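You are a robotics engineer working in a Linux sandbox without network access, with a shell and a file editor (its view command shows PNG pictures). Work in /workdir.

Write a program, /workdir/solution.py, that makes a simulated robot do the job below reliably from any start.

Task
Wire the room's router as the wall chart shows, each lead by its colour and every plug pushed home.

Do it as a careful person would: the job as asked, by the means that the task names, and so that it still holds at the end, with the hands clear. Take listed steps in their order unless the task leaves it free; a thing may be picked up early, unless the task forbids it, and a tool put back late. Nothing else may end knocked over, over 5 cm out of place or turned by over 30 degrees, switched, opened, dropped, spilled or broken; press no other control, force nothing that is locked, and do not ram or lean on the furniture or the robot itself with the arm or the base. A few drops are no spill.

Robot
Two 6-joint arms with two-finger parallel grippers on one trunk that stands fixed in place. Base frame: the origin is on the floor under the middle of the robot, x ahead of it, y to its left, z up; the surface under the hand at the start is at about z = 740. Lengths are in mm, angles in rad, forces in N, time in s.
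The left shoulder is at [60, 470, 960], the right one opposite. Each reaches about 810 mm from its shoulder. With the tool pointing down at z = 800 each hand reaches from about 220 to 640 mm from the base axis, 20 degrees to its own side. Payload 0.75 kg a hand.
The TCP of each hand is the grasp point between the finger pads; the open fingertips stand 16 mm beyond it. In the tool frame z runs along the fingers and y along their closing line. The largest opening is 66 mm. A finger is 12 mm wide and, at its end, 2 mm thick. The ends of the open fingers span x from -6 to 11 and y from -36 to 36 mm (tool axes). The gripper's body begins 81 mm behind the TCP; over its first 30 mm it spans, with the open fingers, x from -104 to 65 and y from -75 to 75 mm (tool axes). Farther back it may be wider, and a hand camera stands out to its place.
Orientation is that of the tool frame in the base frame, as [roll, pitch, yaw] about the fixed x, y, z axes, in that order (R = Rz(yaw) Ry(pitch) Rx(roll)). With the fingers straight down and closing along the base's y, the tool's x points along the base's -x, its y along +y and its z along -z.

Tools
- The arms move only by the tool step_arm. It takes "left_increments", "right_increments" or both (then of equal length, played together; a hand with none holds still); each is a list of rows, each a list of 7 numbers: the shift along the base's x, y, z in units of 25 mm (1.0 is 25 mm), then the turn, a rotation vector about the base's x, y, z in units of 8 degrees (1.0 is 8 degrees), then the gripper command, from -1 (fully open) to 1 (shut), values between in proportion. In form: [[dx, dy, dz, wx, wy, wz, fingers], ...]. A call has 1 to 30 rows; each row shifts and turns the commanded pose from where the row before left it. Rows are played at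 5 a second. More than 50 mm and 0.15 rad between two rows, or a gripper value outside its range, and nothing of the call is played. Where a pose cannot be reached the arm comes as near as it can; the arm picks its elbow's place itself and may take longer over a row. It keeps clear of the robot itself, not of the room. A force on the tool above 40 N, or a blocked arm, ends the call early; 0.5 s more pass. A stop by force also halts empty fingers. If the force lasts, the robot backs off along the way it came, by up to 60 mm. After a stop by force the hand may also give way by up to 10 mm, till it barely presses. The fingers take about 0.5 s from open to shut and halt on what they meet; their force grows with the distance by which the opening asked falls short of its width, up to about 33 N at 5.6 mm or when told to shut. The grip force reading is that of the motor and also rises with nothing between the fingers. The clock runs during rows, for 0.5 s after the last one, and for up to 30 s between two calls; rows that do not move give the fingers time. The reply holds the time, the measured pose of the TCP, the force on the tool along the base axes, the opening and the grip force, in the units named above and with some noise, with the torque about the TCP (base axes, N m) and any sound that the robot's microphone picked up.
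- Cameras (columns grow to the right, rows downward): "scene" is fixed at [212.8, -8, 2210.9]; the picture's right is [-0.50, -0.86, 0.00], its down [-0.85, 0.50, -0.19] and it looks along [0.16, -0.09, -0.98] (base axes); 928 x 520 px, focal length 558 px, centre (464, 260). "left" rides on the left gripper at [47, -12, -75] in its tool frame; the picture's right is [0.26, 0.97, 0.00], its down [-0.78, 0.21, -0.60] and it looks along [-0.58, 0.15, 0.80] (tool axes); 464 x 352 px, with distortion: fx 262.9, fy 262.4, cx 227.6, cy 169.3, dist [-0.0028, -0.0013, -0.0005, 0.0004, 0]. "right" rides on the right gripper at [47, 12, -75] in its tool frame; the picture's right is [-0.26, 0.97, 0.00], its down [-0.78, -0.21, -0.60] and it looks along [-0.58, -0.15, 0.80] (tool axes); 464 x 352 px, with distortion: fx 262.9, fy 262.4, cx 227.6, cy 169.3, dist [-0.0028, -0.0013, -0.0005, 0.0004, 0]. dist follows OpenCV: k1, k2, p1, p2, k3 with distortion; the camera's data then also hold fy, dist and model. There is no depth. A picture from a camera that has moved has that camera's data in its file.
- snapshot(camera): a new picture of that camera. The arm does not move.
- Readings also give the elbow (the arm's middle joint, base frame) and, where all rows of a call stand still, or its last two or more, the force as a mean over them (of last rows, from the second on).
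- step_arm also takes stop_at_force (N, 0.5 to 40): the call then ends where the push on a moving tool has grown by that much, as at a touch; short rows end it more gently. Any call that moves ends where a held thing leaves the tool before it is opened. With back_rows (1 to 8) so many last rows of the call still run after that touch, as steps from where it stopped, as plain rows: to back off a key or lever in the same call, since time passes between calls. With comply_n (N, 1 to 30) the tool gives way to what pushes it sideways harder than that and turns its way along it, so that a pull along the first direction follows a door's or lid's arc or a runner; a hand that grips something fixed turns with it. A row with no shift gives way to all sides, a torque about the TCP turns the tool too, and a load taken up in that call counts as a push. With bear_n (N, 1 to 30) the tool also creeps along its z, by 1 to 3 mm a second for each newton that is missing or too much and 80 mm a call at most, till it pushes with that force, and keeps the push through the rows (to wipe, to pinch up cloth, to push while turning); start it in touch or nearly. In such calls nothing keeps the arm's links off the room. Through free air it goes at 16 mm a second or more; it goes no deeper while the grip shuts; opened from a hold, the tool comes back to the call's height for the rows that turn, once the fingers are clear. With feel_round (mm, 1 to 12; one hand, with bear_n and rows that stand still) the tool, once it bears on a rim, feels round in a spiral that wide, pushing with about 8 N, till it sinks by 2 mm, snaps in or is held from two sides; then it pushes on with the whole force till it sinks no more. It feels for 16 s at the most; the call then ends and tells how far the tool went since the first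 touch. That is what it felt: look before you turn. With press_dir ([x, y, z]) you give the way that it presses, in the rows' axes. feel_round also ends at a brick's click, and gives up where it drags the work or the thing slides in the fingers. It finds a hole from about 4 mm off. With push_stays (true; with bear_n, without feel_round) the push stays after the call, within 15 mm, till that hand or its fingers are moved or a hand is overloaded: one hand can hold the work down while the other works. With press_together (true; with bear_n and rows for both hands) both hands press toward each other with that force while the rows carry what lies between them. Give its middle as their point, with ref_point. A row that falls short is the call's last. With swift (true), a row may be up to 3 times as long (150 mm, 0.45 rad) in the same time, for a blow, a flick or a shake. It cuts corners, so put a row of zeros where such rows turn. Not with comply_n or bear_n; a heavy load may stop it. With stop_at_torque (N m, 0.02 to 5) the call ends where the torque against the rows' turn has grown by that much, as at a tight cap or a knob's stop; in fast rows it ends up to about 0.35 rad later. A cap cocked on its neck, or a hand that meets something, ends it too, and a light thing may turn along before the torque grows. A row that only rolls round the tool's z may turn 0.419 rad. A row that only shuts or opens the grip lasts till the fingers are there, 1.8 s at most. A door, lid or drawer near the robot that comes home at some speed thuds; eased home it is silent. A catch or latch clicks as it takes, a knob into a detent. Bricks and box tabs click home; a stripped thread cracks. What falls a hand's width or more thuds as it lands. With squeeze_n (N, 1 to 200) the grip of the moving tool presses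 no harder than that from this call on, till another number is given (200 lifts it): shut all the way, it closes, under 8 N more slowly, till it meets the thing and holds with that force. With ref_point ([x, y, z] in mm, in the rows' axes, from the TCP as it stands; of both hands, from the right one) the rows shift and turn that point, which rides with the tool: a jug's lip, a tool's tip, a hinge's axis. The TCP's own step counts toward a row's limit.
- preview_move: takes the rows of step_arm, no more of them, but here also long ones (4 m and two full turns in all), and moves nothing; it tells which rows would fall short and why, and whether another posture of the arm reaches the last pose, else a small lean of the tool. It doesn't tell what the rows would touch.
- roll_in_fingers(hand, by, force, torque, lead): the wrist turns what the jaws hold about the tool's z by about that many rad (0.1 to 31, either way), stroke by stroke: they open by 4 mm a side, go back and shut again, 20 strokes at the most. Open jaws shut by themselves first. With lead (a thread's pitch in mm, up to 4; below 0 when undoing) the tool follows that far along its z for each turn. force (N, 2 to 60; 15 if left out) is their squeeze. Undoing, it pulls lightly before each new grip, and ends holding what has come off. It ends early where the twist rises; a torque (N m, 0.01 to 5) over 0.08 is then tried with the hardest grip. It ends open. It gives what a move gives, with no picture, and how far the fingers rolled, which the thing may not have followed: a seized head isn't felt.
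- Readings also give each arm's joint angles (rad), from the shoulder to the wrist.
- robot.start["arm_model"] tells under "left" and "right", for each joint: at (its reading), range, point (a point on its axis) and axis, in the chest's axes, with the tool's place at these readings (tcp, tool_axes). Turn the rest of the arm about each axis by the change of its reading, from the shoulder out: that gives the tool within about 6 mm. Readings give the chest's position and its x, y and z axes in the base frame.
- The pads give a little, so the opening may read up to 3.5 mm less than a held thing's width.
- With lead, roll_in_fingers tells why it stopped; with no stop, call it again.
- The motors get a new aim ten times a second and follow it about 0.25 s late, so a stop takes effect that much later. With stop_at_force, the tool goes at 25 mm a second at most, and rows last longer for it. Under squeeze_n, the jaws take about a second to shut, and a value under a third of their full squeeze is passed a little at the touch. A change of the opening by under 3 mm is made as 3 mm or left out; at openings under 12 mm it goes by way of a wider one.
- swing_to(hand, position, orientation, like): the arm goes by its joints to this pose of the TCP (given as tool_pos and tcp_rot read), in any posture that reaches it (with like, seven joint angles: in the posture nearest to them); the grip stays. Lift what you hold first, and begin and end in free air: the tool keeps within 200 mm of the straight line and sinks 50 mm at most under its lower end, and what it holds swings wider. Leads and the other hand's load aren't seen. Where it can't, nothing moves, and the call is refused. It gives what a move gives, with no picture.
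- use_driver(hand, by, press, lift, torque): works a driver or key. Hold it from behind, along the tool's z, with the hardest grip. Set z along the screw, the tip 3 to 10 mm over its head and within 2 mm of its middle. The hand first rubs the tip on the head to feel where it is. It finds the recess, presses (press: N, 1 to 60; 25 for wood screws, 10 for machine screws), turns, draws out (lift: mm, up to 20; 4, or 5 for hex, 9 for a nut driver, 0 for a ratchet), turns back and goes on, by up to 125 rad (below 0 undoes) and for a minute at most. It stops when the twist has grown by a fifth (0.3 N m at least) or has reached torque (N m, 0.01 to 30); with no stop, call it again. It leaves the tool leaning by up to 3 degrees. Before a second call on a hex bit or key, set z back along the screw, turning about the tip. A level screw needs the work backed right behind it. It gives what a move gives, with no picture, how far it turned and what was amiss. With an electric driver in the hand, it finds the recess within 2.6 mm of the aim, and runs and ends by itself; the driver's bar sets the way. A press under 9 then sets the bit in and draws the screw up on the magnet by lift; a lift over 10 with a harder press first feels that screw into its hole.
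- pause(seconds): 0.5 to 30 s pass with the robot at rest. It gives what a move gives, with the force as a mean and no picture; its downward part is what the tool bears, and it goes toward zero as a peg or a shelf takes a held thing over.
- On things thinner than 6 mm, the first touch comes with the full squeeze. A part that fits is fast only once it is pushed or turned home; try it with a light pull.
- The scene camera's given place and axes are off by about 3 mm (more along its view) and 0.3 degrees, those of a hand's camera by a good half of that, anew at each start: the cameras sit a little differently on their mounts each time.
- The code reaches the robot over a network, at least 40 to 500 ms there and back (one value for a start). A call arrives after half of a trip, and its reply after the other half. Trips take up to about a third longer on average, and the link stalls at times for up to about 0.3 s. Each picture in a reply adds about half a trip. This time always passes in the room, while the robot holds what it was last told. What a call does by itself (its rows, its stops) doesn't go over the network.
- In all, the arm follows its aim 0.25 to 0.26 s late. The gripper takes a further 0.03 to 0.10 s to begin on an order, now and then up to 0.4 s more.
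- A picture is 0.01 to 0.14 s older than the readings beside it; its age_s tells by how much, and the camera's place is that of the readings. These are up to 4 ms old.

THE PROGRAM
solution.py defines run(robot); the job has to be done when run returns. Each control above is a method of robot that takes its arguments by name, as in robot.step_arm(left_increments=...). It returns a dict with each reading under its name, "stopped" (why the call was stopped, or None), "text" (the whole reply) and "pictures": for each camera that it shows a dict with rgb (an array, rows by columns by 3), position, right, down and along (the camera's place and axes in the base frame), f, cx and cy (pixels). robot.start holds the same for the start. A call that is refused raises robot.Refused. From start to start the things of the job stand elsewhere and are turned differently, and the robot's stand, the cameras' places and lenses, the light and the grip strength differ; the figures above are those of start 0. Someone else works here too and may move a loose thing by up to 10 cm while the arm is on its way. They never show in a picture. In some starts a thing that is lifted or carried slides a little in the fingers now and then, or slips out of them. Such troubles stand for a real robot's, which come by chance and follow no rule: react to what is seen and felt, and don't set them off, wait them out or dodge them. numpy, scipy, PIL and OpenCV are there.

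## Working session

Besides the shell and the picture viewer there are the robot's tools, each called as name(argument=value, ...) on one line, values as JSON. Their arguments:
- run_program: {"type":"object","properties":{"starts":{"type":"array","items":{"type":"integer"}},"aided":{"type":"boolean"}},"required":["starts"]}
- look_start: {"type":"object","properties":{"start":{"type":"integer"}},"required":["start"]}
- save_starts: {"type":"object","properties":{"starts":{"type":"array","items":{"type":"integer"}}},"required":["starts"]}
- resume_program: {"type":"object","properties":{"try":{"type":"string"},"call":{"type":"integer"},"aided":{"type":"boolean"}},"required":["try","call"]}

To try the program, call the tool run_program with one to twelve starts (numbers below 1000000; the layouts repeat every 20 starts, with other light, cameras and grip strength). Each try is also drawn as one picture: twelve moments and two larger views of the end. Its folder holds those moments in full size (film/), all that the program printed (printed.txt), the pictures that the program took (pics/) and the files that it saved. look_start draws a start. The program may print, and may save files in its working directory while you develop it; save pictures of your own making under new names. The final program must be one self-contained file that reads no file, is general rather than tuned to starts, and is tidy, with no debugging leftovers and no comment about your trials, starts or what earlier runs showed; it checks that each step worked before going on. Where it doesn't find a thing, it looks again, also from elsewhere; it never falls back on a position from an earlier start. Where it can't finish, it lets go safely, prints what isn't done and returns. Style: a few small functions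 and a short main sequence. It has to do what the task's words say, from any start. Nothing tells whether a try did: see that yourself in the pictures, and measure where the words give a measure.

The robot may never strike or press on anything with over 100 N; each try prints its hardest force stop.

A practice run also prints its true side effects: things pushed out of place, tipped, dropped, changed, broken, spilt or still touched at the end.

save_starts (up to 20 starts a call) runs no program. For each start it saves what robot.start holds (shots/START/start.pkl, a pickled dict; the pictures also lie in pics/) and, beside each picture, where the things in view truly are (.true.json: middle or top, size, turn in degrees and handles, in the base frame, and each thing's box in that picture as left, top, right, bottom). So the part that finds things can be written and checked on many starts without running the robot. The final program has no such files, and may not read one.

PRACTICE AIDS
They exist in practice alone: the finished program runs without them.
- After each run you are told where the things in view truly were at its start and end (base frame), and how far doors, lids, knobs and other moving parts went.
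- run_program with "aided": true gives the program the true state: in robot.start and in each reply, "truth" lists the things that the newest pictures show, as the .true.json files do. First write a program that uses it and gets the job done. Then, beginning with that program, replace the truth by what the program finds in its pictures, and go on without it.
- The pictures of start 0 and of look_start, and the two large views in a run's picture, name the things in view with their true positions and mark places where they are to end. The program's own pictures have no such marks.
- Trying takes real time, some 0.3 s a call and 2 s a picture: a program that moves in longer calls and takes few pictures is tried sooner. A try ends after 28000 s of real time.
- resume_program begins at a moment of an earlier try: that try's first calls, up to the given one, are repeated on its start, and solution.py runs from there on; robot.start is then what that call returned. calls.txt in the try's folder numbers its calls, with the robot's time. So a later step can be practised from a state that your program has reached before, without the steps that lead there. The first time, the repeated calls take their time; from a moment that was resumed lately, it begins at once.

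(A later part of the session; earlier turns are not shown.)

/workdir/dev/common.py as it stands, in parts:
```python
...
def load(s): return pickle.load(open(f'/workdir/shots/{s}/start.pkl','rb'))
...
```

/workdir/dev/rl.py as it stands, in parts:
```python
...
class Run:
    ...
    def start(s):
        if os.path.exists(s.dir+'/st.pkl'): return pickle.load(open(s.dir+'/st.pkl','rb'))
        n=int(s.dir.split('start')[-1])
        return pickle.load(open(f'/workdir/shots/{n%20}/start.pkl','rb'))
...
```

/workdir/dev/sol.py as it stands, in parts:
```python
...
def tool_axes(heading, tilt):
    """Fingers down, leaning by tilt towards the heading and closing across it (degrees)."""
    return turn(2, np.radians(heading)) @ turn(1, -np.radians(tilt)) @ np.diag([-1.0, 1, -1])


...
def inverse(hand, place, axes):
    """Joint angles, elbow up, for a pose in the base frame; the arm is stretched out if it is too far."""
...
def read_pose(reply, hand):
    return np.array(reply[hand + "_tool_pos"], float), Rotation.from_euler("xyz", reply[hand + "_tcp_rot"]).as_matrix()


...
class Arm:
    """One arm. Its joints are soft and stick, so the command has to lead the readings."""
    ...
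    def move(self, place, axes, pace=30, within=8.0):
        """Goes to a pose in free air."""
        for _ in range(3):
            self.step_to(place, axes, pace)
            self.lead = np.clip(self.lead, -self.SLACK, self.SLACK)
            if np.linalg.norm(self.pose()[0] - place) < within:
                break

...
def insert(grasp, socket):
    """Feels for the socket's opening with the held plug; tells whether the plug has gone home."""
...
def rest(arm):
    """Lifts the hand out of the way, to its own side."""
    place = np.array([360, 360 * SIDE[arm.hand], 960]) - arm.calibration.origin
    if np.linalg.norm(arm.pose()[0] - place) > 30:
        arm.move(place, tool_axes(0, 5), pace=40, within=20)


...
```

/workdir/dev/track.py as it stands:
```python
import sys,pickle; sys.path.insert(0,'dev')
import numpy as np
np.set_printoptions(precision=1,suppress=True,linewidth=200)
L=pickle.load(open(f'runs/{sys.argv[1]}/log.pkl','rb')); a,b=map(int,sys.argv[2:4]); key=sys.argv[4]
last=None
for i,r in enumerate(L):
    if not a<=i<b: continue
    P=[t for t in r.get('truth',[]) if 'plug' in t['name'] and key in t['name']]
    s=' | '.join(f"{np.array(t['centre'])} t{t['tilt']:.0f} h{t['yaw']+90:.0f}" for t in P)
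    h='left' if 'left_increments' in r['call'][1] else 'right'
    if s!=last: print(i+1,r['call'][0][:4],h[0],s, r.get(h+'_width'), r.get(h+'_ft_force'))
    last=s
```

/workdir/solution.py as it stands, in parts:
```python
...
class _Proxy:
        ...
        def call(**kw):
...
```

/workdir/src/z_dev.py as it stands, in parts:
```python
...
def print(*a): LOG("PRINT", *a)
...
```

```bash
cd /workdir; cat > dev/raw.py <<'E'
import sys,pickle; sys.path.insert(0,'dev')
from sol import *
np.set_printoptions(precision=1,suppress=True,linewidth=220)
L=pickle.load(open(f'runs/{sys.argv[1]}/log.pkl','rb')); a,b=map(int,sys.argv[2:4])
for i,r in enumerate(L):
    if not a<=i+1<=b or r['call'][0]!='step_arm': continue
    h='left' if 'left_increments' in r['call'][1] else 'right'
    rows=np.array(r['call'][1][h+'_increments']); s=rows.sum(0)
    print(i+1,h[0],len(rows),'cmd',s[:3]*25,s[3:6]*8,'pos',np.array(r[h+'_tool_pos']),'q',np.degrees(r[h+'_joint angles'])[[0,1,2,3,4,5,6]],'F',r[h+'_ft_force'],'T',r[h+'_ft_torque'],r[h+'_width'])
E
python dev/raw.py 012_start3 260 279; python dev/raw.py 012_start3 312 334; python -c "
import pickle
s=pickle.load(open('shots/0/start.pkl','rb'))
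for j in s['arm_model']['left']['joints']: print(j)
" 2>&1 | cut -c1-200
```

```text
260 l 8 cmd [-10.6  -2.3  83.4] [-0.5 -0.5 -0.6] pos [432.3 -13.6 822.3] q [ 58.   57.3   0.   44.4 -18.5  70.5  69.5] F [0.9, -1.3, -3.4] T [-0.09, -0.08, -0.07] 14.7
261 l 5 cmd [20.5 40.   7.9] [-0.9 -0.9 -7.5] pos [451.7  24.7 835.1] q [ 53.5  47.1   0.   61.9 -17.3  58.2  60. ] F [6.2, -7.5, -2.9] T [0.2, 0.04, 0.02] 14.7
262 l 11 cmd [ -3.5   4.4 -62.1] [1.8 0.6 0.1] pos [451.4  27.4 792.1] q [ 53.6  50.6   0.   64.  -19.3  53.1  62.4] F [-1.5, 1.0, 2.5] T [0.12, 0.11, 0.06] 14.7
263 l 3 cmd [-10.6   1.5 -11.2] [0.8 0.7 0.1] pos [441.7  26.9 782.3] q [ 54.5  51.    0.   65.2 -19.6  52.6  63.9] F [1.0, -1.3, 1.8] T [0.13, 0.06, 0.05] 14.7
264 l 3 cmd [ 8.3 -3.6 -8.7] [-0.9 -0.4  0. ] pos [445.   26.2 769.7] q [ 54.2  52.7   0.   64.3 -19.6  51.6  63.9] F [-4.3, 5.0, 2.8] T [0.15, 0.03, 0.02] 14.7
265 l 4 cmd [ 5.7 -1.5 -5.4] [-0.3 -0.5 -0.1] pos [450.3  21.3 766.2] q [ 54.1  54.1   0.   62.6 -19.8  51.1  63.8] F [-3.5, 4.5, 4.4] T [0.09, 0.13, 0.05] 14.7
266 l 4 cmd [-2.7  7.2 -5.9] [1.  0.9 0.4] pos [450.6  21.3 766.1] q [ 54.1  53.8   0.   63.3 -20.1  50.3  63.9] F [4.6, -7.1, 7.7] T [0.1, 0.12, 0.07] 14.7
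267 l 3 cmd [ 2.7 -0.2  3.1] [0.  0.1 0.5] pos [450.1  24.5 766.1] q [ 53.9  53.9   0.   62.9 -19.5  51.5  63.7] F [-3.7, 4.2, 4.0] T [-0.14, -0.03, -0.02] 14.7
268 l 3 cmd [ 2.2 -0.4 -4.5] [-0.1 -0.3 -0.1] pos [450.9  24.  766. ] q [ 53.8  54.    0.   62.8 -19.6  51.4  63.6] F [-4.5, 4.6, 8.6] T [0.19, 0.29, 0.05] 14.7
269 l 6 cmd [ -2.6   5.5 -10.6] [0.9 0.5 0. ] pos [452.5  23.1 765.1] q [ 53.9  54.1   0.   62.9 -20.5  50.7  63.8] F [-1.0, -2.3, 15.2] T [0.2, 0.37, 0.07] 14.7
270 l 4 cmd [-1.5  3.  -5. ] [0.4 0.8 0.6] pos [452.9  23.4 764.9] q [ 53.8  54.1   0.   62.9 -20.2  50.6  64.1] F [-2.1, 0.7, 16.6] T [-0.11, 0.03, -0.06] 14.7
271 l 5 cmd [0. 0. 0.] [0. 0. 0.] pos [452.9  23.9 764.6] q [ 53.8  54.    0.   63.2 -20.3  50.4  64.2] F [-1.8, 2.6, 0.6] T [-0.06, -0.07, -0.08] 19.8
272 l 3 cmd [ 1.9 -2.8  0.8] [-0.3 -0.1 -0.1] pos [451.1  25.8 758.5] q [ 53.8  53.    0.   66.9 -21.6  45.9  65.6] F [-4.9, 2.5, 18.7] T [0.47, 0.27, 0.12] 20.8
273 l 5 cmd [0. 0. 0.] [0. 0. 0.] pos [451.5  27.  758.7] q [ 53.7  52.9   0.   67.  -21.7  46.   65.4] F [-3.1, 2.5, 6.8] T [0.05, 0.0, -0.05] 15.4
274 l 2 cmd [0. 0. 0.] [0. 0. 0.] pos [451.7  26.4 759.4] q [ 53.7  52.9   0.   67.  -21.9  46.   65.6] F [-1.0, 1.3, -0.6] T [-0.07, 0.02, 0.02] 14.7
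275 l 4 cmd [-13.3  -1.8   7.1] [-0.4 -0.5 -0.1] pos [443.1  30.  758.9] q [ 54.4  51.6   0.   69.8 -23.2  45.1  67.8] F [5.1, -6.6, -1.1] T [0.15, 0.06, 0.08] 14.7
276 l 3 cmd [-5.1 -2.6  4.1] [-0.   0.4 -0.3] pos [434.5  26.1 759. ] q [ 55.2  51.2   0.   70.4 -22.5  45.1  67.5] F [4.7, -5.4, -3.7] T [0.05, -0.07, -0.04] 14.7
277 l 4 cmd [ 6.4 -3.3  8.4] [-0.9 -0.7  0.2] pos [436.1  22.7 764.8] q [ 55.2  51.    0.   69.6 -22.2  45.5  67.2] F [0.9, -0.3, -3.5] T [-0.14, -0.07, -0.02] 14.7
278 l 5 cmd [0. 0. 0.] [0. 0. 0.] pos [437.2  22.6 765.9] q [ 55.2  50.9   0.   69.6 -22.4  45.5  67.3] F [4.0, -5.3, -3.0] T [0.08, 0.09, 0.05] 27.8
279 l 5 cmd [-7.   3.1 36.6] [ 0.7  0.3 -0. ] pos [435.1  24.  804.7] q [ 55.4  46.5   0.   70.1 -21.3  49.3  65.9] F [4.6, -6.6, -2.6] T [-0.13, -0.1, -0.07] 27.8
312 l 7 cmd [ -5.2  16.2 -52.8] [1.1 0.5 0.2] pos [457.5  17.6 786.4] q [ 53.7  54.2   0.   58.  -18.4  56.1  61.3] F [1.0, -1.3, 1.8] T [0.09, 0.11, 0.05] 14.7
313 l 4 cmd [13.8 -1.9 -1.5] [-0.2 -0.1  0.1] pos [470.7  17.1 780.3] q [ 52.6  57.    0.   53.6 -17.8  57.4  59.5] F [-5.5, 7.4, 1.1] T [-0.11, -0.11, -0.06] 14.7
314 l 5 cmd [ 3.1 -6.  20.6] [-1.5 -1.4 -0.1] pos [471.2  15.7 783.2] q [ 52.6  56.9   0.   53.1 -17.5  57.8  59.3] F [0.5, 0.1, -2.9] T [-0.09, -0.02, 0.0] 14.7
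316 l 8 cmd [  5.9   4.  -15.5] [1.2 0.5 0.2] pos [478.9  15.  786. ] q [ 52.2  57.5   0.   51.6 -17.9  57.9  59. ] F [-4.2, 5.2, 1.9] T [-0.02, 0.03, 0.01] 14.7
317 l 3 cmd [ 4.6 -0.2 -2. ] [ 0.2  0.4 -0. ] pos [483.9  14.9 783.9] q [ 51.9  59.    0.   48.9 -17.7  59.3  58.2] F [-5.4, 7.3, 0.7] T [-0.08, -0.09, -0.09] 14.7
318 l 2 cmd [ 2.4 -0.  -1.1] [-0.1  0.2  0.1] pos [486.3  14.5 781.9] q [ 51.5  60.    0.   47.3 -17.   60.1  57.7] F [-2.2, 3.5, 1.1] T [0.05, 0.0, 0.0] 14.7
319 l 5 cmd [ 3.7 -1.  13.7] [-0.7 -0.8 -0.2] pos [487.7  15.  781.4] q [ 51.4  60.    0.   47.4 -17.1  59.9  57.4] F [5.7, -6.4, -2.5] T [0.06, 0.09, 0.03] 14.7
320 l 5 cmd [  0.5   1.4 -13.6] [0.9 0.6 0.1] pos [490.8  13.9 781.6] q [ 51.3  60.8   0.   45.7 -17.1  60.6  56.8] F [-7.0, 7.5, 1.6] T [-0.09, -0.13, -0.05] 14.7
321 l 5 cmd [ 3.  -1.1 12.4] [-1.  -0.4  0.4] pos [491.7  14.9 782.7] q [ 51.1  60.8   0.   45.4 -16.6  61.   56.9] F [0.3, -1.7, -1.1] T [-0.04, 0.0, 0.01] 14.7
322 l 4 cmd [  7.6   7.2 -12.5] [0.9 0.1 0.5] pos [492.7  15.1 782.3] q [ 51.1  60.9   0.   45.4 -16.8  60.8  56.9] F [-7.8, 5.9, 2.5] T [0.05, 0.12, 0.1] 14.7
323 l 3 cmd [10.4  7.6  1.7] [ 0.  -0.5  0.8] pos [494.3  14.6 782.1] q [ 51.   61.5   0.   44.3 -16.7  61.4  56.7] F [-12.6, 8.4, 2.8] T [-0.02, 0.04, 0.06] 14.7
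324 l 3 cmd [10.8  7.9  1.7] [ 0.1 -0.5  0.8] pos [497.1  15.  782.1] q [ 50.8  61.7   0.   43.8 -16.9  61.4  56.2] F [-13.2, 7.2, 1.9] T [-0.09, 0.01, -0.01] 14.7
325 l 3 cmd [11.9  8.3  1.7] [ 0.1 -0.5  0.8] pos [498.6  15.  782. ] q [ 50.7  62.2   0.   42.8 -16.7  62.   56. ] F [-19.9, 9.8, 3.0] T [-0.16, 0.13, 0.0] 14.7
326 l 3 cmd [10.3  8.4  1.8] [ 0.1 -0.5  0.8] pos [499.1  14.9 782. ] q [ 50.7  62.4   0.   42.4 -16.8  62.3  56.3] F [-21.5, 8.2, 4.9] T [0.0, 0.15, 0.06] 14.7
327 l 3 cmd [9.3 8.5 1.8] [ 0.1 -0.5  0.8] pos [499.4  15.2 782.1] q [ 50.7  62.7   0.   41.8 -16.8  62.7  56. ] F [-23.5, 9.1, 5.2] T [-0.02, 0.29, 0.09] 14.7
328 l 2 cmd [6.  5.8 1.2] [ 0.1 -0.3  0.6] pos [503.1  15.8 782.3] q [ 50.4  62.9   0.   41.5 -17.   62.3  55.7] F [-19.1, 4.7, 1.7] T [0.05, 0.52, 0.02] 14.7
329 l 3 cmd [9.3 6.5 1.2] [ 0.1 -0.3  0.6] pos [503.5  15.8 782.3] q [ 50.3  63.5   0.   40.2 -16.7  63.4  55.2] F [-31.5, 13.2, 5.0] T [0.06, 0.2, 0.1] 14.7
330 l 15 cmd [-65.5 -59.6  -5.1] [-0.3  3.3 -6. ] pos [503.1  11.9 782.7] q [ 50.5  67.4   0.   31.8 -15.7  69.7  55.4] F [3.1, 16.7, 3.0] T [0.14, -0.22, 0.23] 14.7
331 l 5 cmd [0. 0. 0.] [0. 0. 0.] pos [484.   -3.3 779.3] q [ 52.5  67.8   0.   31.4 -15.   70.3  54. ] F [-4.4, 19.1, 2.6] T [0.17, -0.2, 0.02] 29.4
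332 l 8 cmd [-21.3 -23.   49.2] [ 0.2  1.6 -1.3] pos [429.5 -62.7 843.2] q [ 59.   68.2   0.   18.6 -12.3  79.5  52.6] F [-8.7, 14.3, 6.3] T [-0.11, -0.08, 0.0] 27.8
333 l 10 cmd [ 51.5  59.2 -24.5] [ 3.9 -0.1  5.5] pos [471.9   2.9 773.3] q [ 53.   68.6   0.   30.6 -14.2  74.3  52.9] F [4.8, -6.2, -1.8] T [0.03, 0.09, 0.06] 27.8
334 l 6 cmd [ 8.9 -6.1 45.6] [-2.9 -2.8  0.3] pos [481.8  -4.2 816.3] q [ 52.8  65.3   0.   29.4 -14.9  74.9  53.1] F [9.1, -11.2, -1.9] T [0.14, 0.05, 0.01] 27.8
Traceback (most recent call last):
  File "<string>", line 4, in <module>
    for j in s['arm_model']['left']['joints']: print(j)
             ~~~~~~~~~~~~~~~~~~~~~~^^^^^^^^^^
KeyError: 'joints'
```

```bash
cd /workdir; python - <<'E'
import pickle
L=pickle.load(open('runs/012_start3/log.pkl','rb'))
for i in (270,271,328,329):
    print(i+1,'\n'.join(l for l in L[i]['text'].split('\n') if not l.startswith('right')),'\n')
import collections,re
c=collections.Counter()
for name in ('012_start3','012_start15'):
  for r in pickle.load(open(f'runs/{name}/log.pkl','rb')):
    for l in r['text'].split('\n'): c[re.sub(r'[-\d.]+','#',l)[:150]]+=1
for k,v in c.items(): print(v,k)
s=pickle.load(open('shots/0/start.pkl','rb')); print(s['arm_model']['left'])
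E
python dev/raw.py 012_start3 109 114;python dev/raw.py 012_start3 155 158;python dev/raw.py 012_start15 305 309
```

```text
271 time: 428.2
left_tool_pos: [452.9, 23.9, 764.6]
left_tcp_rot: [-3.112, 0.365, 3.133]
left_ft_force: [-1.8, 2.6, 0.6]
left_mean force: [1.98, -3.09, 0.54]
left_ft_torque: [-0.06, -0.07, -0.08]
left_width: 19.8
left_gripper_force: 0.1
left_joint angles: [0.939, 0.942, 0.0, 1.103, -0.354, 0.88, 1.121]
left_elbow: [223.9, 245.9, 1088.0]
left hand out of reach, approached as far as the arm can: row 1 (row 1: the arm can't take that pose from this posture; short by 0.0 mm and 0.07 rad)
left joints allow a turn about the tool's z of: [4.189, -1.92]
chest position: [-0.2, 0.1, 960.1]
chest axes: [[1.0, 0.0, 0.0], [0.0, 1.0, 0.0], [0.0, 0.0, 1.0]] 

272 time: 429.4
left_tool_pos: [451.1, 25.8, 758.5]
left_tcp_rot: [-3.084, 0.384, 3.129]
left_ft_force: [-4.9, 2.5, 18.7]
left_ft_torque: [0.47, 0.27, 0.12]
left_width: 20.8
left_gripper_force: 2.1
left_joint angles: [0.939, 0.925, 0.0, 1.168, -0.377, 0.801, 1.145]
left_elbow: [222.8, 248.0, 1093.0]
left joints allow a turn about the tool's z of: [4.189, -1.92]
chest position: [-0.6, 0.2, 960.1]
chest axes: [[1.0, 0.0, 0.0005], [0.0, 1.0, -0.0001], [-0.0005, 0.0001, 1.0]] 

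329 time: 507.0
left_tool_pos: [503.5, 15.8, 782.3]
left_tcp_rot: [-3.133, 0.354, 3.128]
left_ft_force: [-31.5, 13.2, 5.0]
left_ft_torque: [0.06, 0.2, 0.1]
left_width: 14.7
left_gripper_force: 32.5
left_joint angles: [0.878, 1.108, 0.0, 0.702, -0.291, 1.107, 0.963]
left_elbow: [248.1, 243.1, 1040.9]
left joints allow a turn about the tool's z of: [4.014, -2.094]
chest position: [-0.7, 0.2, 960.1]
chest axes: [[1.0, 0.0, 0.0006], [0.0, 1.0, -0.0001], [-0.0006, 0.0001, 1.0]]
stops so far: 1, the hardest at 40 N 

330 time: 511.2
left_tool_pos: [503.1, 11.9, 782.7]
left_tcp_rot: [3.137, 0.328, -3.128]
left_ft_force: [3.1, 16.7, 3.0]
left_ft_torque: [0.14, -0.22, 0.23]
left_width: 14.7
left_gripper_force: 31.7
left_joint angles: [0.881, 1.176, 0.0, 0.555, -0.274, 1.216, 0.967]
left_elbow: [250.9, 239.0, 1019.8]
left joints allow a turn about the tool's z of: [4.014, -2.094]
chest position: [-0.1, 0.3, 960.1]
chest axes: [[1.0, 0.0, -0.0001], [0.0, 1.0, -0.0003], [0.0001, 0.0003, 1.0]]
stops so far: 1, the hardest at 40 N 

1150 time: #
1150 left_tool_pos: [#, #, #]
1150 left_tcp_rot: [#, #, #]
1150 left_ft_force: [#, #, #]
1150 left_ft_torque: [#, #, #]
1150 left_width: #
1150 left_gripper_force: #
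1150 left_joint angles: [#, #, #, #, #, #, #]
1150 left_elbow: [#, #, #]
1150 right_tool_pos: [#, #, #]
1150 right_tcp_rot: [#, #, #]
1150 right_ft_force: [#, #, #]
1150 right_ft_torque: [#, #, #]
1150 right_width: #
1150 right_gripper_force: #
1150 right_joint angles: [#, #, #, #, #, #, #]
1150 right_elbow: [#, #, #]
554 right joints allow a turn about the tool's z of: [#, #]
1150 chest position: [#, #, #]
1150 chest axes: [[#, #, #], [#, #, #], [#, #, #]]
596 left joints allow a turn about the tool's z of: [#, #]
212 taken
67 left_mean force: [#, #, #]
67 right_mean force: [#, #, #]
16 heard: snap
1 left hand out of reach, approached as far as the arm can: row # (row #: the arm can't take that pose from this posture; short by # mm and # rad)
381 stops so far: #, the hardest at # N
1 stopped in row # (left hand): the force on the tool passed its limit at # N (the readings are from after the stop); the commanded pose is now the meas
1 left hand out of reach, approached as far as the arm can: row # (row #: joint # at its end (# is at the shoulder); short by # mm and # rad)
{'at': [1.01491, 0.83182, 0.0, 0.55711, 0.00244, 1.77099, 1.00932], 'range': [[-3.05433, 3.05433], [-1.81514, 1.22173], [0.0, 0.0], [0.03491, 3.10669], [-3.05433, 3.05433], [-1.8326, 2.19911], [-3.05433, 3.05433]], 'point': [[60.0, 470.0, -48.0], [60.0, 470.0, 0.0], [60.0, 470.0, 0.0], [198.2, 247.6, 158.0], [302.0, 80.5, 194.2], [353.9, -3.1, 212.3], [352.7, -1.6, 107.5]], 'axis': [[0.0, 0.0, -1.0], [0.8494, 0.5277, 0.0], [0.0, 0.0, 0.0], [0.8494, 0.5277, 0.0], [-0.519, 0.8354, -0.1808], [0.8497, 0.5273, -0.0025], [0.0118, -0.0144, 0.9998]], 'slides': [False, False, False, False, False, False, False], 'tcp': [351.6, -0.2, 12.6], 'tool_axes': [[-0.9999, 0.0052, 0.0111], [0.0054, 0.9999, 0.0143], [-0.011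, 0.0144, -0.9998]]}
109 l 2 cmd [6.3 5.  1.9] [-0.1 -0.4  0.5] pos [497.9 146.1 781.5] q [ 41.   41.8   0.   83.9 -19.8  39.6  53.7] F [-21.2, 6.4, 2.3] T [-0.07, 0.05, -0.02] 12.5
110 l 2 cmd [6.3 5.2 1.9] [-0.  -0.4  0.5] pos [501.5 146.6 781.8] q [ 40.7  41.9   0.   83.8 -19.8  38.9  53.3] F [-15.6, 1.0, -0.9] T [0.0, 0.31, -0.01] 12.5
111 l 2 cmd [7.2 3.8 1.3] [-0.  -0.3  0.4] pos [501.9 146.5 781.7] q [ 40.7  42.2   0.   83.2 -19.6  39.7  53. ] F [-25.2, 6.2, 3.9] T [-0.08, 0.17, -0.05] 12.5
112 l 9 cmd [-36.6 -33.   -6.5] [ 0.4  2.3 -3.7] pos [501.7 145.8 781.6] q [ 40.7  42.2   0.   83.1 -19.4  39.8  52.9] F [-1.6, 0.4, 2.3] T [0.1, -0.07, 0.03] 12.5
113 l 5 cmd [0. 0. 0.] [0. 0. 0.] pos [502.2 146.5 781.7] q [ 40.6  42.2   0.   83.1 -19.1  39.7  52.7] F [1.1, -1.1, 0.0] T [0.16, 0.06, 0.05] 27.5
114 l 6 cmd [-4.8  0.2 44.9] [-0.4  0.1  0. ] pos [499.1 148.1 817.8] q [ 40.7  37.9   0.   83.2 -17.6  44.1  50.9] F [4.4, -3.8, -3.7] T [-0.07, -0.1, -0.08] 27.5
155 r 3 cmd [ 9.3 -8.1  1.8] [-0.1 -0.5 -0.8] pos [503.8 -34.2 782.6] q [ 49.8  59.1   0.   49.3 -19.7  59.   54. ] F [-15.2, -0.7, -1.0] T [-0.13, 0.3, 0.01] 12.5
156 r 3 cmd [ 9.1 -6.   1.2] [-0.1 -0.3 -0.6] pos [504.2 -34.  782.7] q [ 49.8  59.6   0.   48.2 -19.5  60.   53.9] F [-28.1, -9.3, 4.0] T [-0.02, 0.21, 0.0] 12.5
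157 r 14 cmd [-56.1  52.3  -4.5] [0.5 2.6 5.8] pos [504.1 -34.  782.6] q [ 49.8  59.7   0.   48.  -19.3  60.2  53.6] F [0.5, 0.9, -0.1] T [0.02, 0.06, 0.0] 12.5
158 r 5 cmd [0. 0. 0.] [0. 0. 0.] pos [504.2 -34.  782.7] q [ 49.8  59.7   0.   48.  -19.3  60.2  53.6] F [-0.1, 1.0, 0.2] T [0.0, 0.05, -0.03] 28.5
305 l 3 cmd [9.5 8.5 1.7] [ 0.1 -0.5  0.8] pos [499.9  19.5 783.5] q [ 50.5  62.3   0.   42.2 -17.1  63.4  52.9] F [-19.3, 4.2, -0.7] T [0.05, 0.35, -0.06] 14.8
306 l 3 cmd [9.5 6.2 1.2] [ 0.1 -0.3  0.6] pos [500.5  18.6 783.4] q [ 50.5  63.1   0.   40.7 -17.   64.4  53.3] F [-21.7, 1.7, 3.8] T [0.31, 0.25, 0.12] 15.1
307 l 14 cmd [-59.3 -55.6  -4.2] [-0.7  2.7 -5.6] pos [500.3  18.6 782.3] q [ 50.5  63.2   0.   40.7 -17.   64.4  53.4] F [-7.8, 8.7, -0.7] T [-0.1, -0.05, -0.05] 14.8
308 l 5 cmd [0. 0. 0.] [0. 0. 0.] pos [501.1  16.7 782.7] q [ 50.5  63.2   0.   40.7 -16.8  63.8  53.3] F [-1.9, 1.8, -0.6] T [-0.11, -0.12, -0.05] 28.1
309 l 7 cmd [-2.8 -3.9 48. ] [-1.1 -0.5 -0.2] pos [500.4  15.1 821.7] q [ 50.5  60.2   0.   38.9 -15.7  68.2  51.8] F [9.6, -10.7, -0.8] T [0.14, 0.08, 0.02] 28.1
```

```bash
cd /workdir; awk -F'[][ ]' '$2>=399 && $2<=470' runs/012_start3/log.txt | cut -c1-200; python dev/raw.py 012_start3 396 424
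```

```text
[399 611] held [ 1.  -0.6  0. ] 0.74 label [0.  0.  0.3]
[402 615]    creep [-2.1  0.1  0.2] [ 1.4  0.3 -3. ]
[403 616]    creep [ 0.1 -0.2 -3.5] [-3.9 -0.7  1.9]
[404 618]    creep [ 2.2 -0.  -1.2] [-2.8 -1.1 -8.3]
[405 620]    push 3 [ 4.4 -0.2  1. ] [-11.3  -0.4  11.9]
[406 621]    push 6 [ 5.4 -0.1 -0.6] [-15.8  -0.7  11.3]
[406 621] poke [0. 0. 0.] [ 0.1 -0.2 -3.5] depth 5.5
[407 622]    push 9 [ 5.7 -0.2 -1. ] [-18.    0.2  10.1]
[408 622]    push 12 [ 5.9 -0.2 -0.9] [-20.3  -0.4   9.7]
[409 623]    push 15 [ 7.4 -0.2 -0.7] [-21.1  -0.4   6.2]
[410 624]    push 18 [ 7.5 -0.3 -0.8] [-25.3  -1.4   8.2]
[411 625]    push 20 [ 7.7 -0.3 -0.8] [-29.8  -1.3   7.8]
[412 626]    push 22 [ 7.9 -0.2 -0.9] [-30.4  -1.    9.6]
[413 626]    push 24 [ 8.4 -0.5 -1.5] [-31.   -1.2  10. ]
[414 627]    push 26 [ 8.7 -0.5 -1.9] [-34.1  -2.    9.8]
[414 627] pushed 26 [ 8.7 -0.5 -1.9] [-34.1  -2.    9.8] []
[419 635]    creep [-3.5 -1.5 -0.6] [-3.2 -0.6  1.5]
[420 636]    creep [-1.1 -1.1 -2.2] [-4.2 -0.3  1.3]
[421 638]    creep [ 2.8 -0.5 -0.4] [-3.8 -0.1  1.2]
[422 638]    push 3 [ 5.2  0.6 -0.2] [-7.4 -0.6  4.8]
[423 639]    push 6 [ 5.5  0.5 -0.4] [-14.1  -1.1   8.5]
[423 639] poke [ 0.  0. -2.] [-1.1 -1.1 -4.2] depth 4.4
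[428 646]    creep [-4.2  0.3  0.6] [ 2.5  1.  -3.4]
[429 648]    creep [-3.2 -0.6 -2.3] [-4.4 -0.6  1.4]
[430 650]    creep [ 1.7 -1.2  1.3] [ 2.2 -0.6 -2.8]
[431 651]    creep [ 2.3 -0.7 -1.9] [-4.5 -1.5  1.9]
[432 652]    push 3 [ 1.3  0.2 -2.9] [-2.1  0.7  0.4]
[433 653]    push 6 [ 1.3  0.3 -3. ] [-3.7  0.2 -3. ]
[433 653] poke [ 0.   0.  -1.8] [ 1.7 -1.2 -0.5] depth 3.0
[438 660]    creep [-3.7  0.6 -1.2] [-4.8 -0.3  1.1]
[439 661]    creep [-0.4 -0.1 -1.2] [-2.9  0.2  1.1]
[440 662]    creep [ 1.7 -1.7 -2. ] [-5.5 -0.1  1.2]
[441 663]    creep [ 3.5 -1.2 -2.1] [-5.  -1.5 -1.5]
[442 664]    push 3 [ 2.1  0.6 -0.3] [-5.1  0.3  1.9]
[443 665]    push 6 [ 2.9  1.  -0.5] [-8.9  0.5  1.9]
[443 665] poke [ 0.   0.2 -1.2] [ 1.7 -1.5 -3.2] depth 4.6
[448 672]    creep [-4.1  0.6  0.2] [ 2.5  0.8 -2.9]
[449 674]    creep [-3.4 -1.5 -3.2] [-3.6 -0.3  1.8]
[450 675]    push 3 [ 1.3  0.1 -1. ] [-3.1 -0.6  1.6]
[451 676]    push 6 [ 4.5 -0.8  0.5] [-4.5 -0.4  1.2]
[451 676] poke [ 0.   0.2 -1.2] [-3.4 -1.3 -4.5] depth 1.1
[456 683]    creep [-3.8 -0.1 -0.9] [-3.6  0.2  2. ]
[457 684]    creep [-2.1 -0.2 -1.3] [-4.7 -0.2  1.7]
[458 685]    creep [-0.5 -0.  -1.9] [-4.8 -0.3  1.1]
[459 686]    creep [ 1.6  0.1 -0.1] [-4.1 -0.5  0.6]
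[460 687]    creep [ 3.3 -0.3 -1.8] [-4.6 -0.2  0.8]
[461 687]    push 3 [ 1.7 -0.4 -2.8] [-4.7 -0.1 -0.2]
[462 688]    push 6 [ 2.4 -0.6 -2.7] [-8.8 -0.3 -2.4]
[462 688] poke [0.  0.2 0. ] [ 1.6  0.3 -0.1] depth 4.0
[463 689]    push 9 [ 3.4 -0.7 -2.5] [-9.6 -0.6 -1.7]
[464 690]    push 12 [ 4.4 -0.6 -2.4] [-12.   -0.4  -3.7]
[465 690]    push 15 [ 6.5 -1.1 -2.5] [-13.4  -0.6  -3.6]
[466 692]    push 18 [ 8.1 -1.1 -2.5] [-20.4  -0.3   1.2]
[467 692]    push 20 [ 9.  -1.3 -2.5] [-22.   -0.6   0.8]
[468 693]    push 22 [ 9.3 -1.3 -2.6] [-25.6  -1.2   1.9]
[469 694] TEXT ['heard: snap']
[469 694]    push 24 [13.  -0.9 -2. ] [-20.4  -0.8  -2.8]
[470 695]    push 26 [13.3 -1.1 -2.2] [-29.6  -0.6   3.2]
[470 695] pushed 26 [13.3 -1.1 -2.2] [-29.6  -0.6   3.2] ['heard: snap']
396 r 12 cmd [43.2  7.5 -8.2] [-0.6  1.3 48.7] pos [ 467.7 -421.3  828.4] q [  7.9  17.    0.  116.8  -4.2  31.9   7.3] F [-3.5, -0.6, -0.6] T [0.04, -0.12, 0.04] 14.7
397 r 7 cmd [ -9.4  -1.1 -48.1] [-0.7  0.3  0.7] pos [ 462.5 -424.   783.8] q [  7.7  22.7   0.  119.5  -5.8  23.3   8.3] F [1.4, 0.5, 2.0] T [-0.02, 0.1, 0.04] 14.7
398 r 4 cmd [16.5  2.6  0.8] [-0.4 -0.6  0.1] pos [ 474.6 -421.6  781.3] q [  8.1  24.6   0.  116.6  -7.2  24.4   9.6] F [-4.9, -0.7, 0.6] T [0.05, -0.11, -0.05] 14.7
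400 r 4 cmd [ 6.  -0.  -0.9] [ 0.1  0.  -0.1] pos [ 480.1 -421.   781.1] q [  8.1  25.3   0.  115.3  -7.2  25.    9.6] F [-3.5, -0.7, 0.7] T [0.04, -0.12, 0.05] 14.7
401 r 3 cmd [ 4.9 -0.3 -0.9] [ 0.2  0.1 -0.1] pos [ 484.9 -420.2  779.2] q [  7.8  26.1   0.  114.1  -5.7  25.4   8.2] F [-4.9, -0.2, 1.6] T [0.0, -0.1, 0.04] 14.7
402 r 5 cmd [ 7.4 -0.6 12.5] [-0.1 -1.7 -0.1] pos [ 488.9 -421.2  782.3] q [  7.8  26.1   0.  113.3  -6.7  25.9   8.9] F [1.4, 0.3, -3.0] T [0.02, 0.09, -0.03] 14.7
403 r 5 cmd [ -1.5  -0.4 -13.5] [-0.1  1.8 -0.1] pos [ 491.1 -421.3  778.7] q [  7.8  27.    0.  112.7  -7.   25.9   9.3] F [-3.9, -0.7, 1.9] T [0.0, -0.07, 0.04] 14.7
404 r 6 cmd [ 7.6  0.7 13.6] [ 0.2 -1.8 -0. ] pos [ 493.3 -421.2  781.1] q [  7.8  27.    0.  111.9  -6.5  27.    9. ] F [-2.8, -1.1, -8.3] T [0.01, 0.16, 0.0] 14.7
405 r 4 cmd [ -2.6  -1.2 -15.2] [-0.2  1.2 -0. ] pos [ 495.4 -421.4  779.4] q [  7.6  27.3   0.  111.9  -6.3  25.9   8.7] F [-11.3, -0.4, 11.9] T [-0.01, -0.08, -0.1] 15.0
406 r 2 cmd [ 5.2 -0.4  2. ] [ 0.1 -0.6 -0. ] pos [ 496.5 -421.4  778. ] q [  7.6  27.7   0.  111.4  -6.2  26.4   8.7] F [-15.8, -0.7, 11.3] T [-0.19, 0.0, -0.07] 15.0
407 r 1 cmd [ 4.  -0.4  2. ] [ 0.1 -0.6 -0. ] pos [ 496.8 -421.5  777.7] q [  7.7  27.8   0.  111.4  -6.6  26.4   8.9] F [-18.0, 0.2, 10.1] T [0.07, -0.07, 0.01] 14.7
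408 r 1 cmd [ 3.2 -0.4  2.1] [ 0.  -0.6 -0. ] pos [ 497.  -421.5  777.8] q [  7.5  27.8   0.  111.2  -5.9  26.6   8.3] F [-20.3, -0.4, 9.7] T [-0.12, -0.01, -0.05] 14.7
409 r 1 cmd [ 3.1 -0.4  2.1] [ 0.1 -0.6 -0. ] pos [ 498.5 -421.5  777.9] q [  7.6  28.    0.  110.9  -6.4  26.6   8.7] F [-21.1, -0.4, 6.2] T [-0.09, -0.04, -0.06] 14.7
410 r 1 cmd [ 4.3 -0.5  2.1] [ 0.  -0.6 -0. ] pos [ 498.6 -421.6  777.9] q [  7.6  28.    0.  110.8  -6.6  26.8   8.8] F [-25.3, -1.4, 8.2] T [0.17, 0.06, -0.01] 14.7
411 r 1 cmd [ 2.  -0.3  1.4] [ 0.  -0.4 -0. ] pos [ 498.8 -421.7  777.9] q [  7.5  28.1   0.  110.7  -5.9  26.9   8. ] F [-29.8, -1.3, 7.8] T [-0.22, 0.03, -0.05] 14.7
412 r 1 cmd [ 2.1 -0.3  1.4] [ 0.  -0.4 -0. ] pos [ 499.  -421.7  777.8] q [  7.5  28.1   0.  110.6  -6.   26.9   8. ] F [-30.4, -1.0, 9.6] T [-0.14, 0.09, -0.05] 15.0
413 r 1 cmd [ 2.1 -0.3  1.4] [ 0.  -0.4 -0. ] pos [ 499.5 -421.9  777.2] q [  7.6  28.2   0.  110.5  -6.4  26.9   8.6] F [-31.0, -1.2, 10.0] T [-0.13, 0.28, -0.05] 15.0
414 r 1 cmd [ 2.4 -0.3  1.5] [ 0.  -0.4 -0. ] pos [ 499.8 -421.9  776.8] q [  7.6  28.4   0.  110.4  -6.5  26.9   8.6] F [-34.1, -2.0, 9.8] T [0.14, 0.39, -0.03] 15.0
415 r 6 cmd [-25.    3.7 -14.9] [-0.7  4.8  0.4] pos [ 499.8 -421.8  776.6] q [  7.6  28.4   0.  110.3  -6.3  27.    8.5] F [-4.6, -1.0, 6.8] T [-0.03, 0.26, 0.0] 14.7
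416 r 7 cmd [-27.4   1.1  12.5] [ 0.4 -1.   0.2] pos [ 473.1 -421.   784. ] q [  8.1  24.    0.  117.   -6.7  24.5   9.2] F [5.2, 0.8, -3.5] T [0.0, 0.12, -0.04] 14.7
417 r 7 cmd [  7.9  -0.8 -11.2] [ 0.   0.9 -0.4] pos [ 480.7 -420.6  779.5] q [  8.   25.6   0.  115.2  -6.6  24.7   9.2] F [-4.8, -0.8, 1.8] T [0.02, -0.11, -0.02] 14.7
418 r 4 cmd [ 5.1 -0.7 -0.8] [-0.2 -0.   0.1] pos [ 485.1 -420.7  778.5] q [  7.9  26.3   0.  114.1  -6.6  25.1   9.1] F [-4.2, -1.0, 1.4] T [0.01, -0.08, 0.03] 14.7
419 r 3 cmd [ 3.7 -0.3  2.2] [-0.1 -0.4  0.1] pos [ 487.5 -422.6  779.5] q [  7.8  26.4   0.  113.7  -7.3  25.3   9.6] F [-3.2, -0.6, 1.5] T [0.02, 0.11, -0.01] 14.7
420 r 2 cmd [ 1.   0.5 -3.2] [ 0.1  0.4 -0.1] pos [ 489.9 -422.1  777.9] q [  7.8  26.9   0.  113.2  -7.2  25.3   9.5] F [-4.2, -0.3, 1.3] T [0.02, -0.08, 0.03] 14.7
421 r 3 cmd [ 3.4 -0.2  2.2] [ 0.  -0.3 -0.1] pos [ 493.8 -421.6  779.6] q [  7.8  27.1   0.  112.3  -7.1  26.    9.3] F [-3.8, -0.1, 1.2] T [0.0, -0.1, 0.03] 14.7
422 r 1 cmd [ 3.6 -1.5 -2.6] [ 0.  -0.3 -0. ] pos [ 495.1 -421.5  777.6] q [  7.7  27.5   0.  112.1  -7.   25.6   9.1] F [-7.4, -0.6, 4.8] T [-0.09, 0.03, 0.01] 14.7
423 r 1 cmd [ 4.3 -0.4  2. ] [ 0.1 -0.6 -0. ] pos [ 495.4 -421.7  777.6] q [  7.7  27.6   0.  111.7  -6.8  26.2   8.8] F [-14.1, -1.1, 8.5] T [-0.02, 0.08, 0.02] 14.7
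424 r 2 cmd [-6.   1.8  0.6] [-0.5  0.8  0.2] pos [ 496.1 -421.4  777.9] q [  7.9  27.6   0.  111.7  -7.6  26.    9.8] F [-2.6, -0.1, 2.5] T [0.09, -0.18, 0.01] 14.7
```

```bash
cd /workdir; python dev/track.py 012_start3 393 472 yellow | cut -c1-150 | awk 'NR<40'
```

```text
394 step r [ 511. -149.  768.] t90 h0 | [ 439. -436.  747.] t91 h-48 15.0 [-1.3, 0.4, 1.2]
395 step r [ 511. -149.  768.] t90 h0 | [ 429. -437.  819.] t91 h-48 15.0 [4.9, 0.4, -3.5]
396 step r [ 511. -149.  768.] t90 h0 | [ 474. -424.  815.] t93 h0 14.7 [-3.5, -0.6, -0.6]
397 step r [ 511. -149.  768.] t90 h0 | [ 469. -427.  770.] t93 h0 14.7 [1.4, 0.5, 2.0]
398 step r [ 511. -149.  768.] t90 h0 | [ 481. -425.  768.] t93 h0 14.7 [-4.9, -0.7, 0.6]
400 step r [ 511. -149.  768.] t90 h0 | [ 487. -425.  767.] t93 h0 14.7 [-3.5, -0.7, 0.7]
401 step r [ 511. -149.  768.] t90 h0 | [ 491. -423.  766.] t93 h0 14.7 [-4.9, -0.2, 1.6]
402 step r [ 511. -149.  768.] t90 h0 | [ 496. -425.  769.] t93 h0 14.7 [1.4, 0.3, -3.0]
403 step r [ 511. -149.  768.] t90 h0 | [ 498. -425.  765.] t93 h0 14.7 [-3.9, -0.7, 1.9]
404 step r [ 511. -149.  768.] t90 h0 | [ 500. -424.  767.] t92 h0 14.7 [-2.8, -1.1, -8.3]
405 step r [ 511. -149.  768.] t90 h0 | [ 502. -425.  766.] t94 h0 15.0 [-11.3, -0.4, 11.9]
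406 step r [ 511. -149.  768.] t90 h0 | [ 502. -425.  765.] t96 h-1 15.0 [-15.8, -0.7, 11.3]
407 step r [ 511. -149.  768.] t90 h0 | [ 503. -425.  765.] t97 h0 14.7 [-18.0, 0.2, 10.1]
408 step r [ 511. -149.  768.] t90 h0 | [ 503. -425.  765.] t97 h-1 14.7 [-20.3, -0.4, 9.7]
409 step r [ 511. -149.  768.] t90 h0 | [ 505. -425.  765.] t97 h-1 14.7 [-21.1, -0.4, 6.2]
410 step r [ 511. -149.  768.] t90 h0 | [ 505. -425.  765.] t97 h0 14.7 [-25.3, -1.4, 8.2]
413 step r [ 511. -149.  768.] t90 h0 | [ 505. -425.  765.] t98 h0 15.0 [-31.0, -1.2, 10.0]
416 step r [ 511. -149.  768.] t90 h0 | [ 479. -424.  772.] t96 h0 14.7 [5.2, 0.8, -3.5]
417 step r [ 511. -149.  768.] t90 h0 | [ 487. -424.  767.] t96 h0 14.7 [-4.8, -0.8, 1.8]
418 step r [ 511. -149.  768.] t90 h0 | [ 491. -424.  766.] t96 h0 14.7 [-4.2, -1.0, 1.4]
419 step r [ 511. -149.  768.] t90 h0 | [ 493. -426.  767.] t96 h0 14.7 [-3.2, -0.6, 1.5]
420 step r [ 511. -149.  768.] t90 h0 | [ 496. -426.  765.] t96 h0 14.7 [-4.2, -0.3, 1.3]
421 step r [ 511. -149.  768.] t90 h0 | [ 499. -425.  767.] t96 h0 14.7 [-3.8, -0.1, 1.2]
422 step r [ 511. -149.  768.] t90 h0 | [ 501. -425.  765.] t96 h0 14.7 [-7.4, -0.6, 4.8]
423 step r [ 511. -149.  768.] t90 h0 | [ 501. -425.  766.] t95 h0 14.7 [-14.1, -1.1, 8.5]
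424 step r [ 511. -149.  768.] t90 h0 | [ 502. -425.  766.] t96 h0 14.7 [-2.6, -0.1, 2.5]
425 step r [ 511. -149.  768.] t90 h0 | [ 479. -425.  770.] t96 h0 14.7 [4.6, 0.8, -3.3]
426 step r [ 511. -149.  768.] t90 h0 | [ 486. -424.  768.] t96 h0 14.7 [-5.0, 0.2, 0.5]
427 step r [ 511. -149.  768.] t90 h0 | [ 489. -425.  766.] t95 h0 14.7 [-5.3, -1.1, 1.5]
428 step r [ 511. -149.  768.] t90 h0 | [ 493. -424.  769.] t96 h0 14.7 [2.5, 1.0, -3.4]
429 step r [ 511. -149.  768.] t90 h0 | [ 494. -425.  766.] t95 h0 14.7 [-4.4, -0.6, 1.4]
430 step r [ 511. -149.  768.] t90 h0 | [ 499. -425.  769.] t96 h-1 14.7 [2.2, -0.6, -2.8]
431 step r [ 511. -149.  768.] t90 h0 | [ 499. -425.  766.] t95 h-1 14.7 [-4.5, -1.5, 1.9]
432 step r [ 511. -149.  768.] t90 h0 | [ 500. -426.  766.] t95 h0 14.7 [-2.1, 0.7, 0.4]
433 step r [ 511. -149.  768.] t90 h0 | [ 500. -426.  766.] t94 h0 14.7 [-3.7, 0.2, -3.0]
434 step r [ 511. -149.  768.] t90 h0 | [ 499. -426.  766.] t94 h-1 14.7 [-1.0, -0.3, -1.3]
435 step r [ 511. -149.  768.] t90 h0 | [ 478. -426.  771.] t95 h0 14.7 [5.0, 0.8, -2.9]
436 step r [ 511. -149.  768.] t90 h0 | [ 486. -424.  768.] t95 h0 14.7 [-4.5, -1.4, 1.6]
437 step r [ 511. -149.  768.] t90 h0 | [ 491. -423.  768.] t95 h0 14.7 [-4.4, -0.7, 1.0]
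```

```bash
cd /workdir
cat > dev/exp1.py <<'E'
def run(robot):
    import pickle
    out=[]
    for hand,y in (('right',-420),('left',100)):
        arm=Arm(robot,hand)
        o=arm.calibration.origin
        def go(tag,rows):
            r=robot.step_arm(**{hand+'_increments':rows}); out.append((hand,tag,inverse(hand,*read_pose(r,hand)),r[hand+'_tool_pos'],r[hand+'_ft_force'])); arm.joints=out[-1][2]
        def start():
            arm.lead=np.clip(arm.lead,-arm.SLACK,arm.SLACK)
            for x in (380,400,420): arm.move(np.array([x,y,850])-o,tool_axes(0,20))
            go('start',[[0]*6+[-1]])
        start()
        for k in range(8): go('zero1',[[0]*6+[-1]])
        for k in range(4): go('zero5',[[0]*6+[-1]]*5)
        start()
        for k in range(14): go('1row2mm',[[.08,0,0,0,0,0,-1]])
        start()
        for k in range(14): go('1row2mm+rest',[[.08,0,0,0,0,0,-1],[0]*6+[-1],[0]*6+[-1]])
        start()
        for k in range(14): go('5rows',[[.016,0,0,0,0,0,-1]]*5)
        arm.lead=np.clip(arm.lead,-arm.SLACK,arm.SLACK)
        rest(arm)
    pickle.dump(out,open('out.pkl','wb'))
E
cat dev/sol.py dev/exp1.py > solution.py
```

```text
(no output)
```

run_program(starts=[3])

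```text
start 3: the program ran to its end; ended at 170 s after 142 calls; force stops 0; side effects: none; picture: runs/013_start3/film.png
truly, at the start (base frame, mm): blue lead middle [297.0, -202.0, 743.0]; blue plug middle [429.0, -162.0, 747.0], turned -99.0 degrees; blue plug middle [410.0, -280.0, 747.0], turned -99.0 degrees; black lead middle [264.0, -23.0, 743.0]; black plug middle [378.0, 52.0, 747.0], turned -83.0 degrees; black plug middle [392.0, -67.0, 747.0], turned -83.0 degrees; green lead middle [355.0, 359.0, 743.0]; green plug middle [492.0, 354.0, 747.0], turned -118.0 degrees; green plug middle [436.0, 248.0, 747.0], turned -118.0 degrees; yellow lead middle [300.0, -422.0, 743.0]; yellow plug middle [403.0, -331.0, 747.0], turned -75.0 degrees; yellow plug middle [435.0, -447.0, 747.0], turned -75.0 degrees
truly, at the end (base frame, mm): blue lead middle [297.0, -202.0, 743.0]; blue plug middle [429.0, -162.0, 747.0], turned -99.0 degrees; blue plug middle [410.0, -280.0, 747.0], turned -99.0 degrees; black lead middle [264.0, -23.0, 743.0]; black plug middle [378.0, 52.0, 747.0], turned -83.0 degrees; black plug middle [392.0, -67.0, 747.0], turned -83.0 degrees; green lead middle [355.0, 359.0, 743.0]; green plug middle [492.0, 354.0, 747.0], turned -118.0 degrees; green plug middle [436.0, 248.0, 747.0], turned -118.0 degrees; yellow lead middle [300.0, -422.0, 743.0]; yellow plug middle [403.0, -331.0, 747.0], turned -75.0 degrees; yellow plug middle [435.0, -447.0, 747.0], turned -75.0 degrees
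```

```bash
cd /workdir; python - <<'E'
import pickle,numpy as np,itertools
np.set_printoptions(precision=1,suppress=True,linewidth=220)
o=pickle.load(open('runs/013_start3/out.pkl','rb'))
q=np.array([x[2] for x in o]); p=np.array([x[3] for x in o])
dq=np.diff(q,axis=0,prepend=q[:1])*1000; dp=np.diff(p,axis=0,prepend=p[:1])
for (h,t),g in itertools.groupby(range(len(o)),key=lambda i:o[i][:2]):
    g=list(g)
    if t=='start': continue
    print(h,t,'dq sd',dq[g].std(0),'mean',dq[g].mean(0),'dp sd',dp[g].std(0),'mean',dp[g].mean(0))
    if t in('zero1','1row2mm','5rows'):
        for k,n in enumerate('xyz'): print('    ',n,p[g,k]-p[g[0]-1,k])
E
```

```text
right zero1 dq sd [0.4 0.4 0.5 0.3 0.5 0.6] mean [-0.   0.1 -0.3 -0.   0.2 -0. ] dp sd [0.1 0.1 0.1] mean [0.1 0.  0.1]
     x [0.1 0.3 0.5 0.6 0.4 0.5 0.7 0.8]
     y [-0.2 -0.2 -0.2 -0.1  0.1  0.1  0.1  0.1]
     z [0.3 0.3 0.4 0.5 0.3 0.4 0.4 0.5]
right zero5 dq sd [0.2 0.2 0.4 0.2 1.4 0.9] mean [-0.   0.4 -0.4  0.1 -0.5 -0.5] dp sd [0.1 0.  0.1] mean [0.2 0.  0. ]
right 1row2mm dq sd [1.5 1.7 2.  2.  2.1 2.7] mean [-0.8  5.2 -7.6  1.   2.4 -1.7] dp sd [0.6 0.4 0.7] mean [2.  0.1 0. ]
     x [ 2.2  3.6  6.1  7.1  9.9 11.7 12.7 15.7 18.2 19.8 22.  23.8 26.1 28.5]
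     y [0.2 0.6 1.  1.  0.3 0.5 0.8 1.  0.5 0.8 1.2 1.5 0.5 0.9]
     z [ 0.9  1.2  1.3  1.2  1.1  0.7 -0.3  0.2  1.  -0.4  0.4 -0.5  0.2  0.2]
right 1row2mm+rest dq sd [1.4 1.8 2.1 1.3 2.  2.7] mean [-1.   4.9 -7.2  1.4  2.2 -2.5] dp sd [0.5 0.4 0.5] mean [1.9 0.  0. ]
right 5rows dq sd [1.2 1.6 1.8 2.1 1.5 1.8] mean [-0.9  5.2 -7.9  1.1  2.5 -1.7] dp sd [0.6 0.4 0.4] mean [2.1 0.  0. ]
     x [ 3.   4.3  6.3  8.3 10.7 11.9 14.1 17.3 18.8 20.2 22.7 24.5 27.1 29.5]
     y [-0.6 -0.5 -0.3 -0.1  0.4  0.1  0.8  0.1  0.1  0.3 -0.2 -0.1  0.3  0.7]
     z [ 0.4  0.5  0.9  0.5 -0.2 -0.3  0.2 -0.1 -0.3 -0.1  0.3  0.   0.3  0.7]
left zero1 dq sd [0.1 0.2 0.3 0.1 0.1 0.2] mean [ 0.   0.2 -0.2 -0.   0.   0. ] dp sd [0. 0. 0.] mean [ 0. -0. -0.]
     x [0.1 0.1 0.1 0.2 0.2 0.2 0.2 0.3]
     y [ 0.  -0.1 -0.1 -0.2 -0.2 -0.2 -0.3 -0.3]
     z [ 0.  -0.1 -0.1 -0.1 -0.2 -0.2 -0.3 -0.3]
left zero5 dq sd [0.2 0.3 0.4 0.1 0.1 0.2] mean [ 0.1  0.4 -0.3 -0.  -0.1  0.1] dp sd [0.1 0.  0.1] mean [ 0.1 -0.  -0.1]
left 1row2mm dq sd [1.5 1.9 2.7 1.4 1.8 2.6] mean [ 3.   4.  -7.1 -1.6  1.5  4.9] dp sd [0.6 0.8 0.6] mean [ 2.  -0.2 -0. ]
     x [ 1.1  3.7  6.4  8.1 10.3 12.2 13.7 16.6 18.  20.5 22.1 23.2 25.5 27.7]
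     y [-0.7 -2.  -1.3 -2.9 -2.1 -2.3 -1.7 -0.9 -1.3 -1.6 -2.4 -2.  -2.5 -2.2]
     z [-0.7  0.4 -0.7 -0.5  0.2 -0.1 -0.5  0.1 -0.1 -0.3 -0.6  0.1 -0.8 -0.5]
left 1row2mm+rest dq sd [1.  1.2 2.5 0.8 2.  1.7] mean [ 3.   4.  -7.  -1.4  1.9  4.8] dp sd [0.5 0.5 0.5] mean [ 2.  -0.1 -0.1]
left 5rows dq sd [1.3 1.9 3.2 0.9 1.6 1.4] mean [ 3.   4.3 -7.6 -1.7  2.2  4.8] dp sd [0.6 0.8 0.5] mean [ 2.  -0.2 -0.1]
     x [ 1.2  4.2  5.8  8.   9.3 11.8 13.9 16.2 17.6 19.1 22.1 23.3 25.4 27.7]
     y [-1.8 -1.8 -1.1 -1.2 -1.4 -1.8 -0.9 -1.5 -0.3 -1.5 -1.6 -1.3 -2.  -2.4]
     z [-0.5 -0.8 -0.6  0.2 -0.2 -0.4 -0.1 -0.1 -1.1 -0.3  0.1 -0.5 -0.5 -0.9]
```

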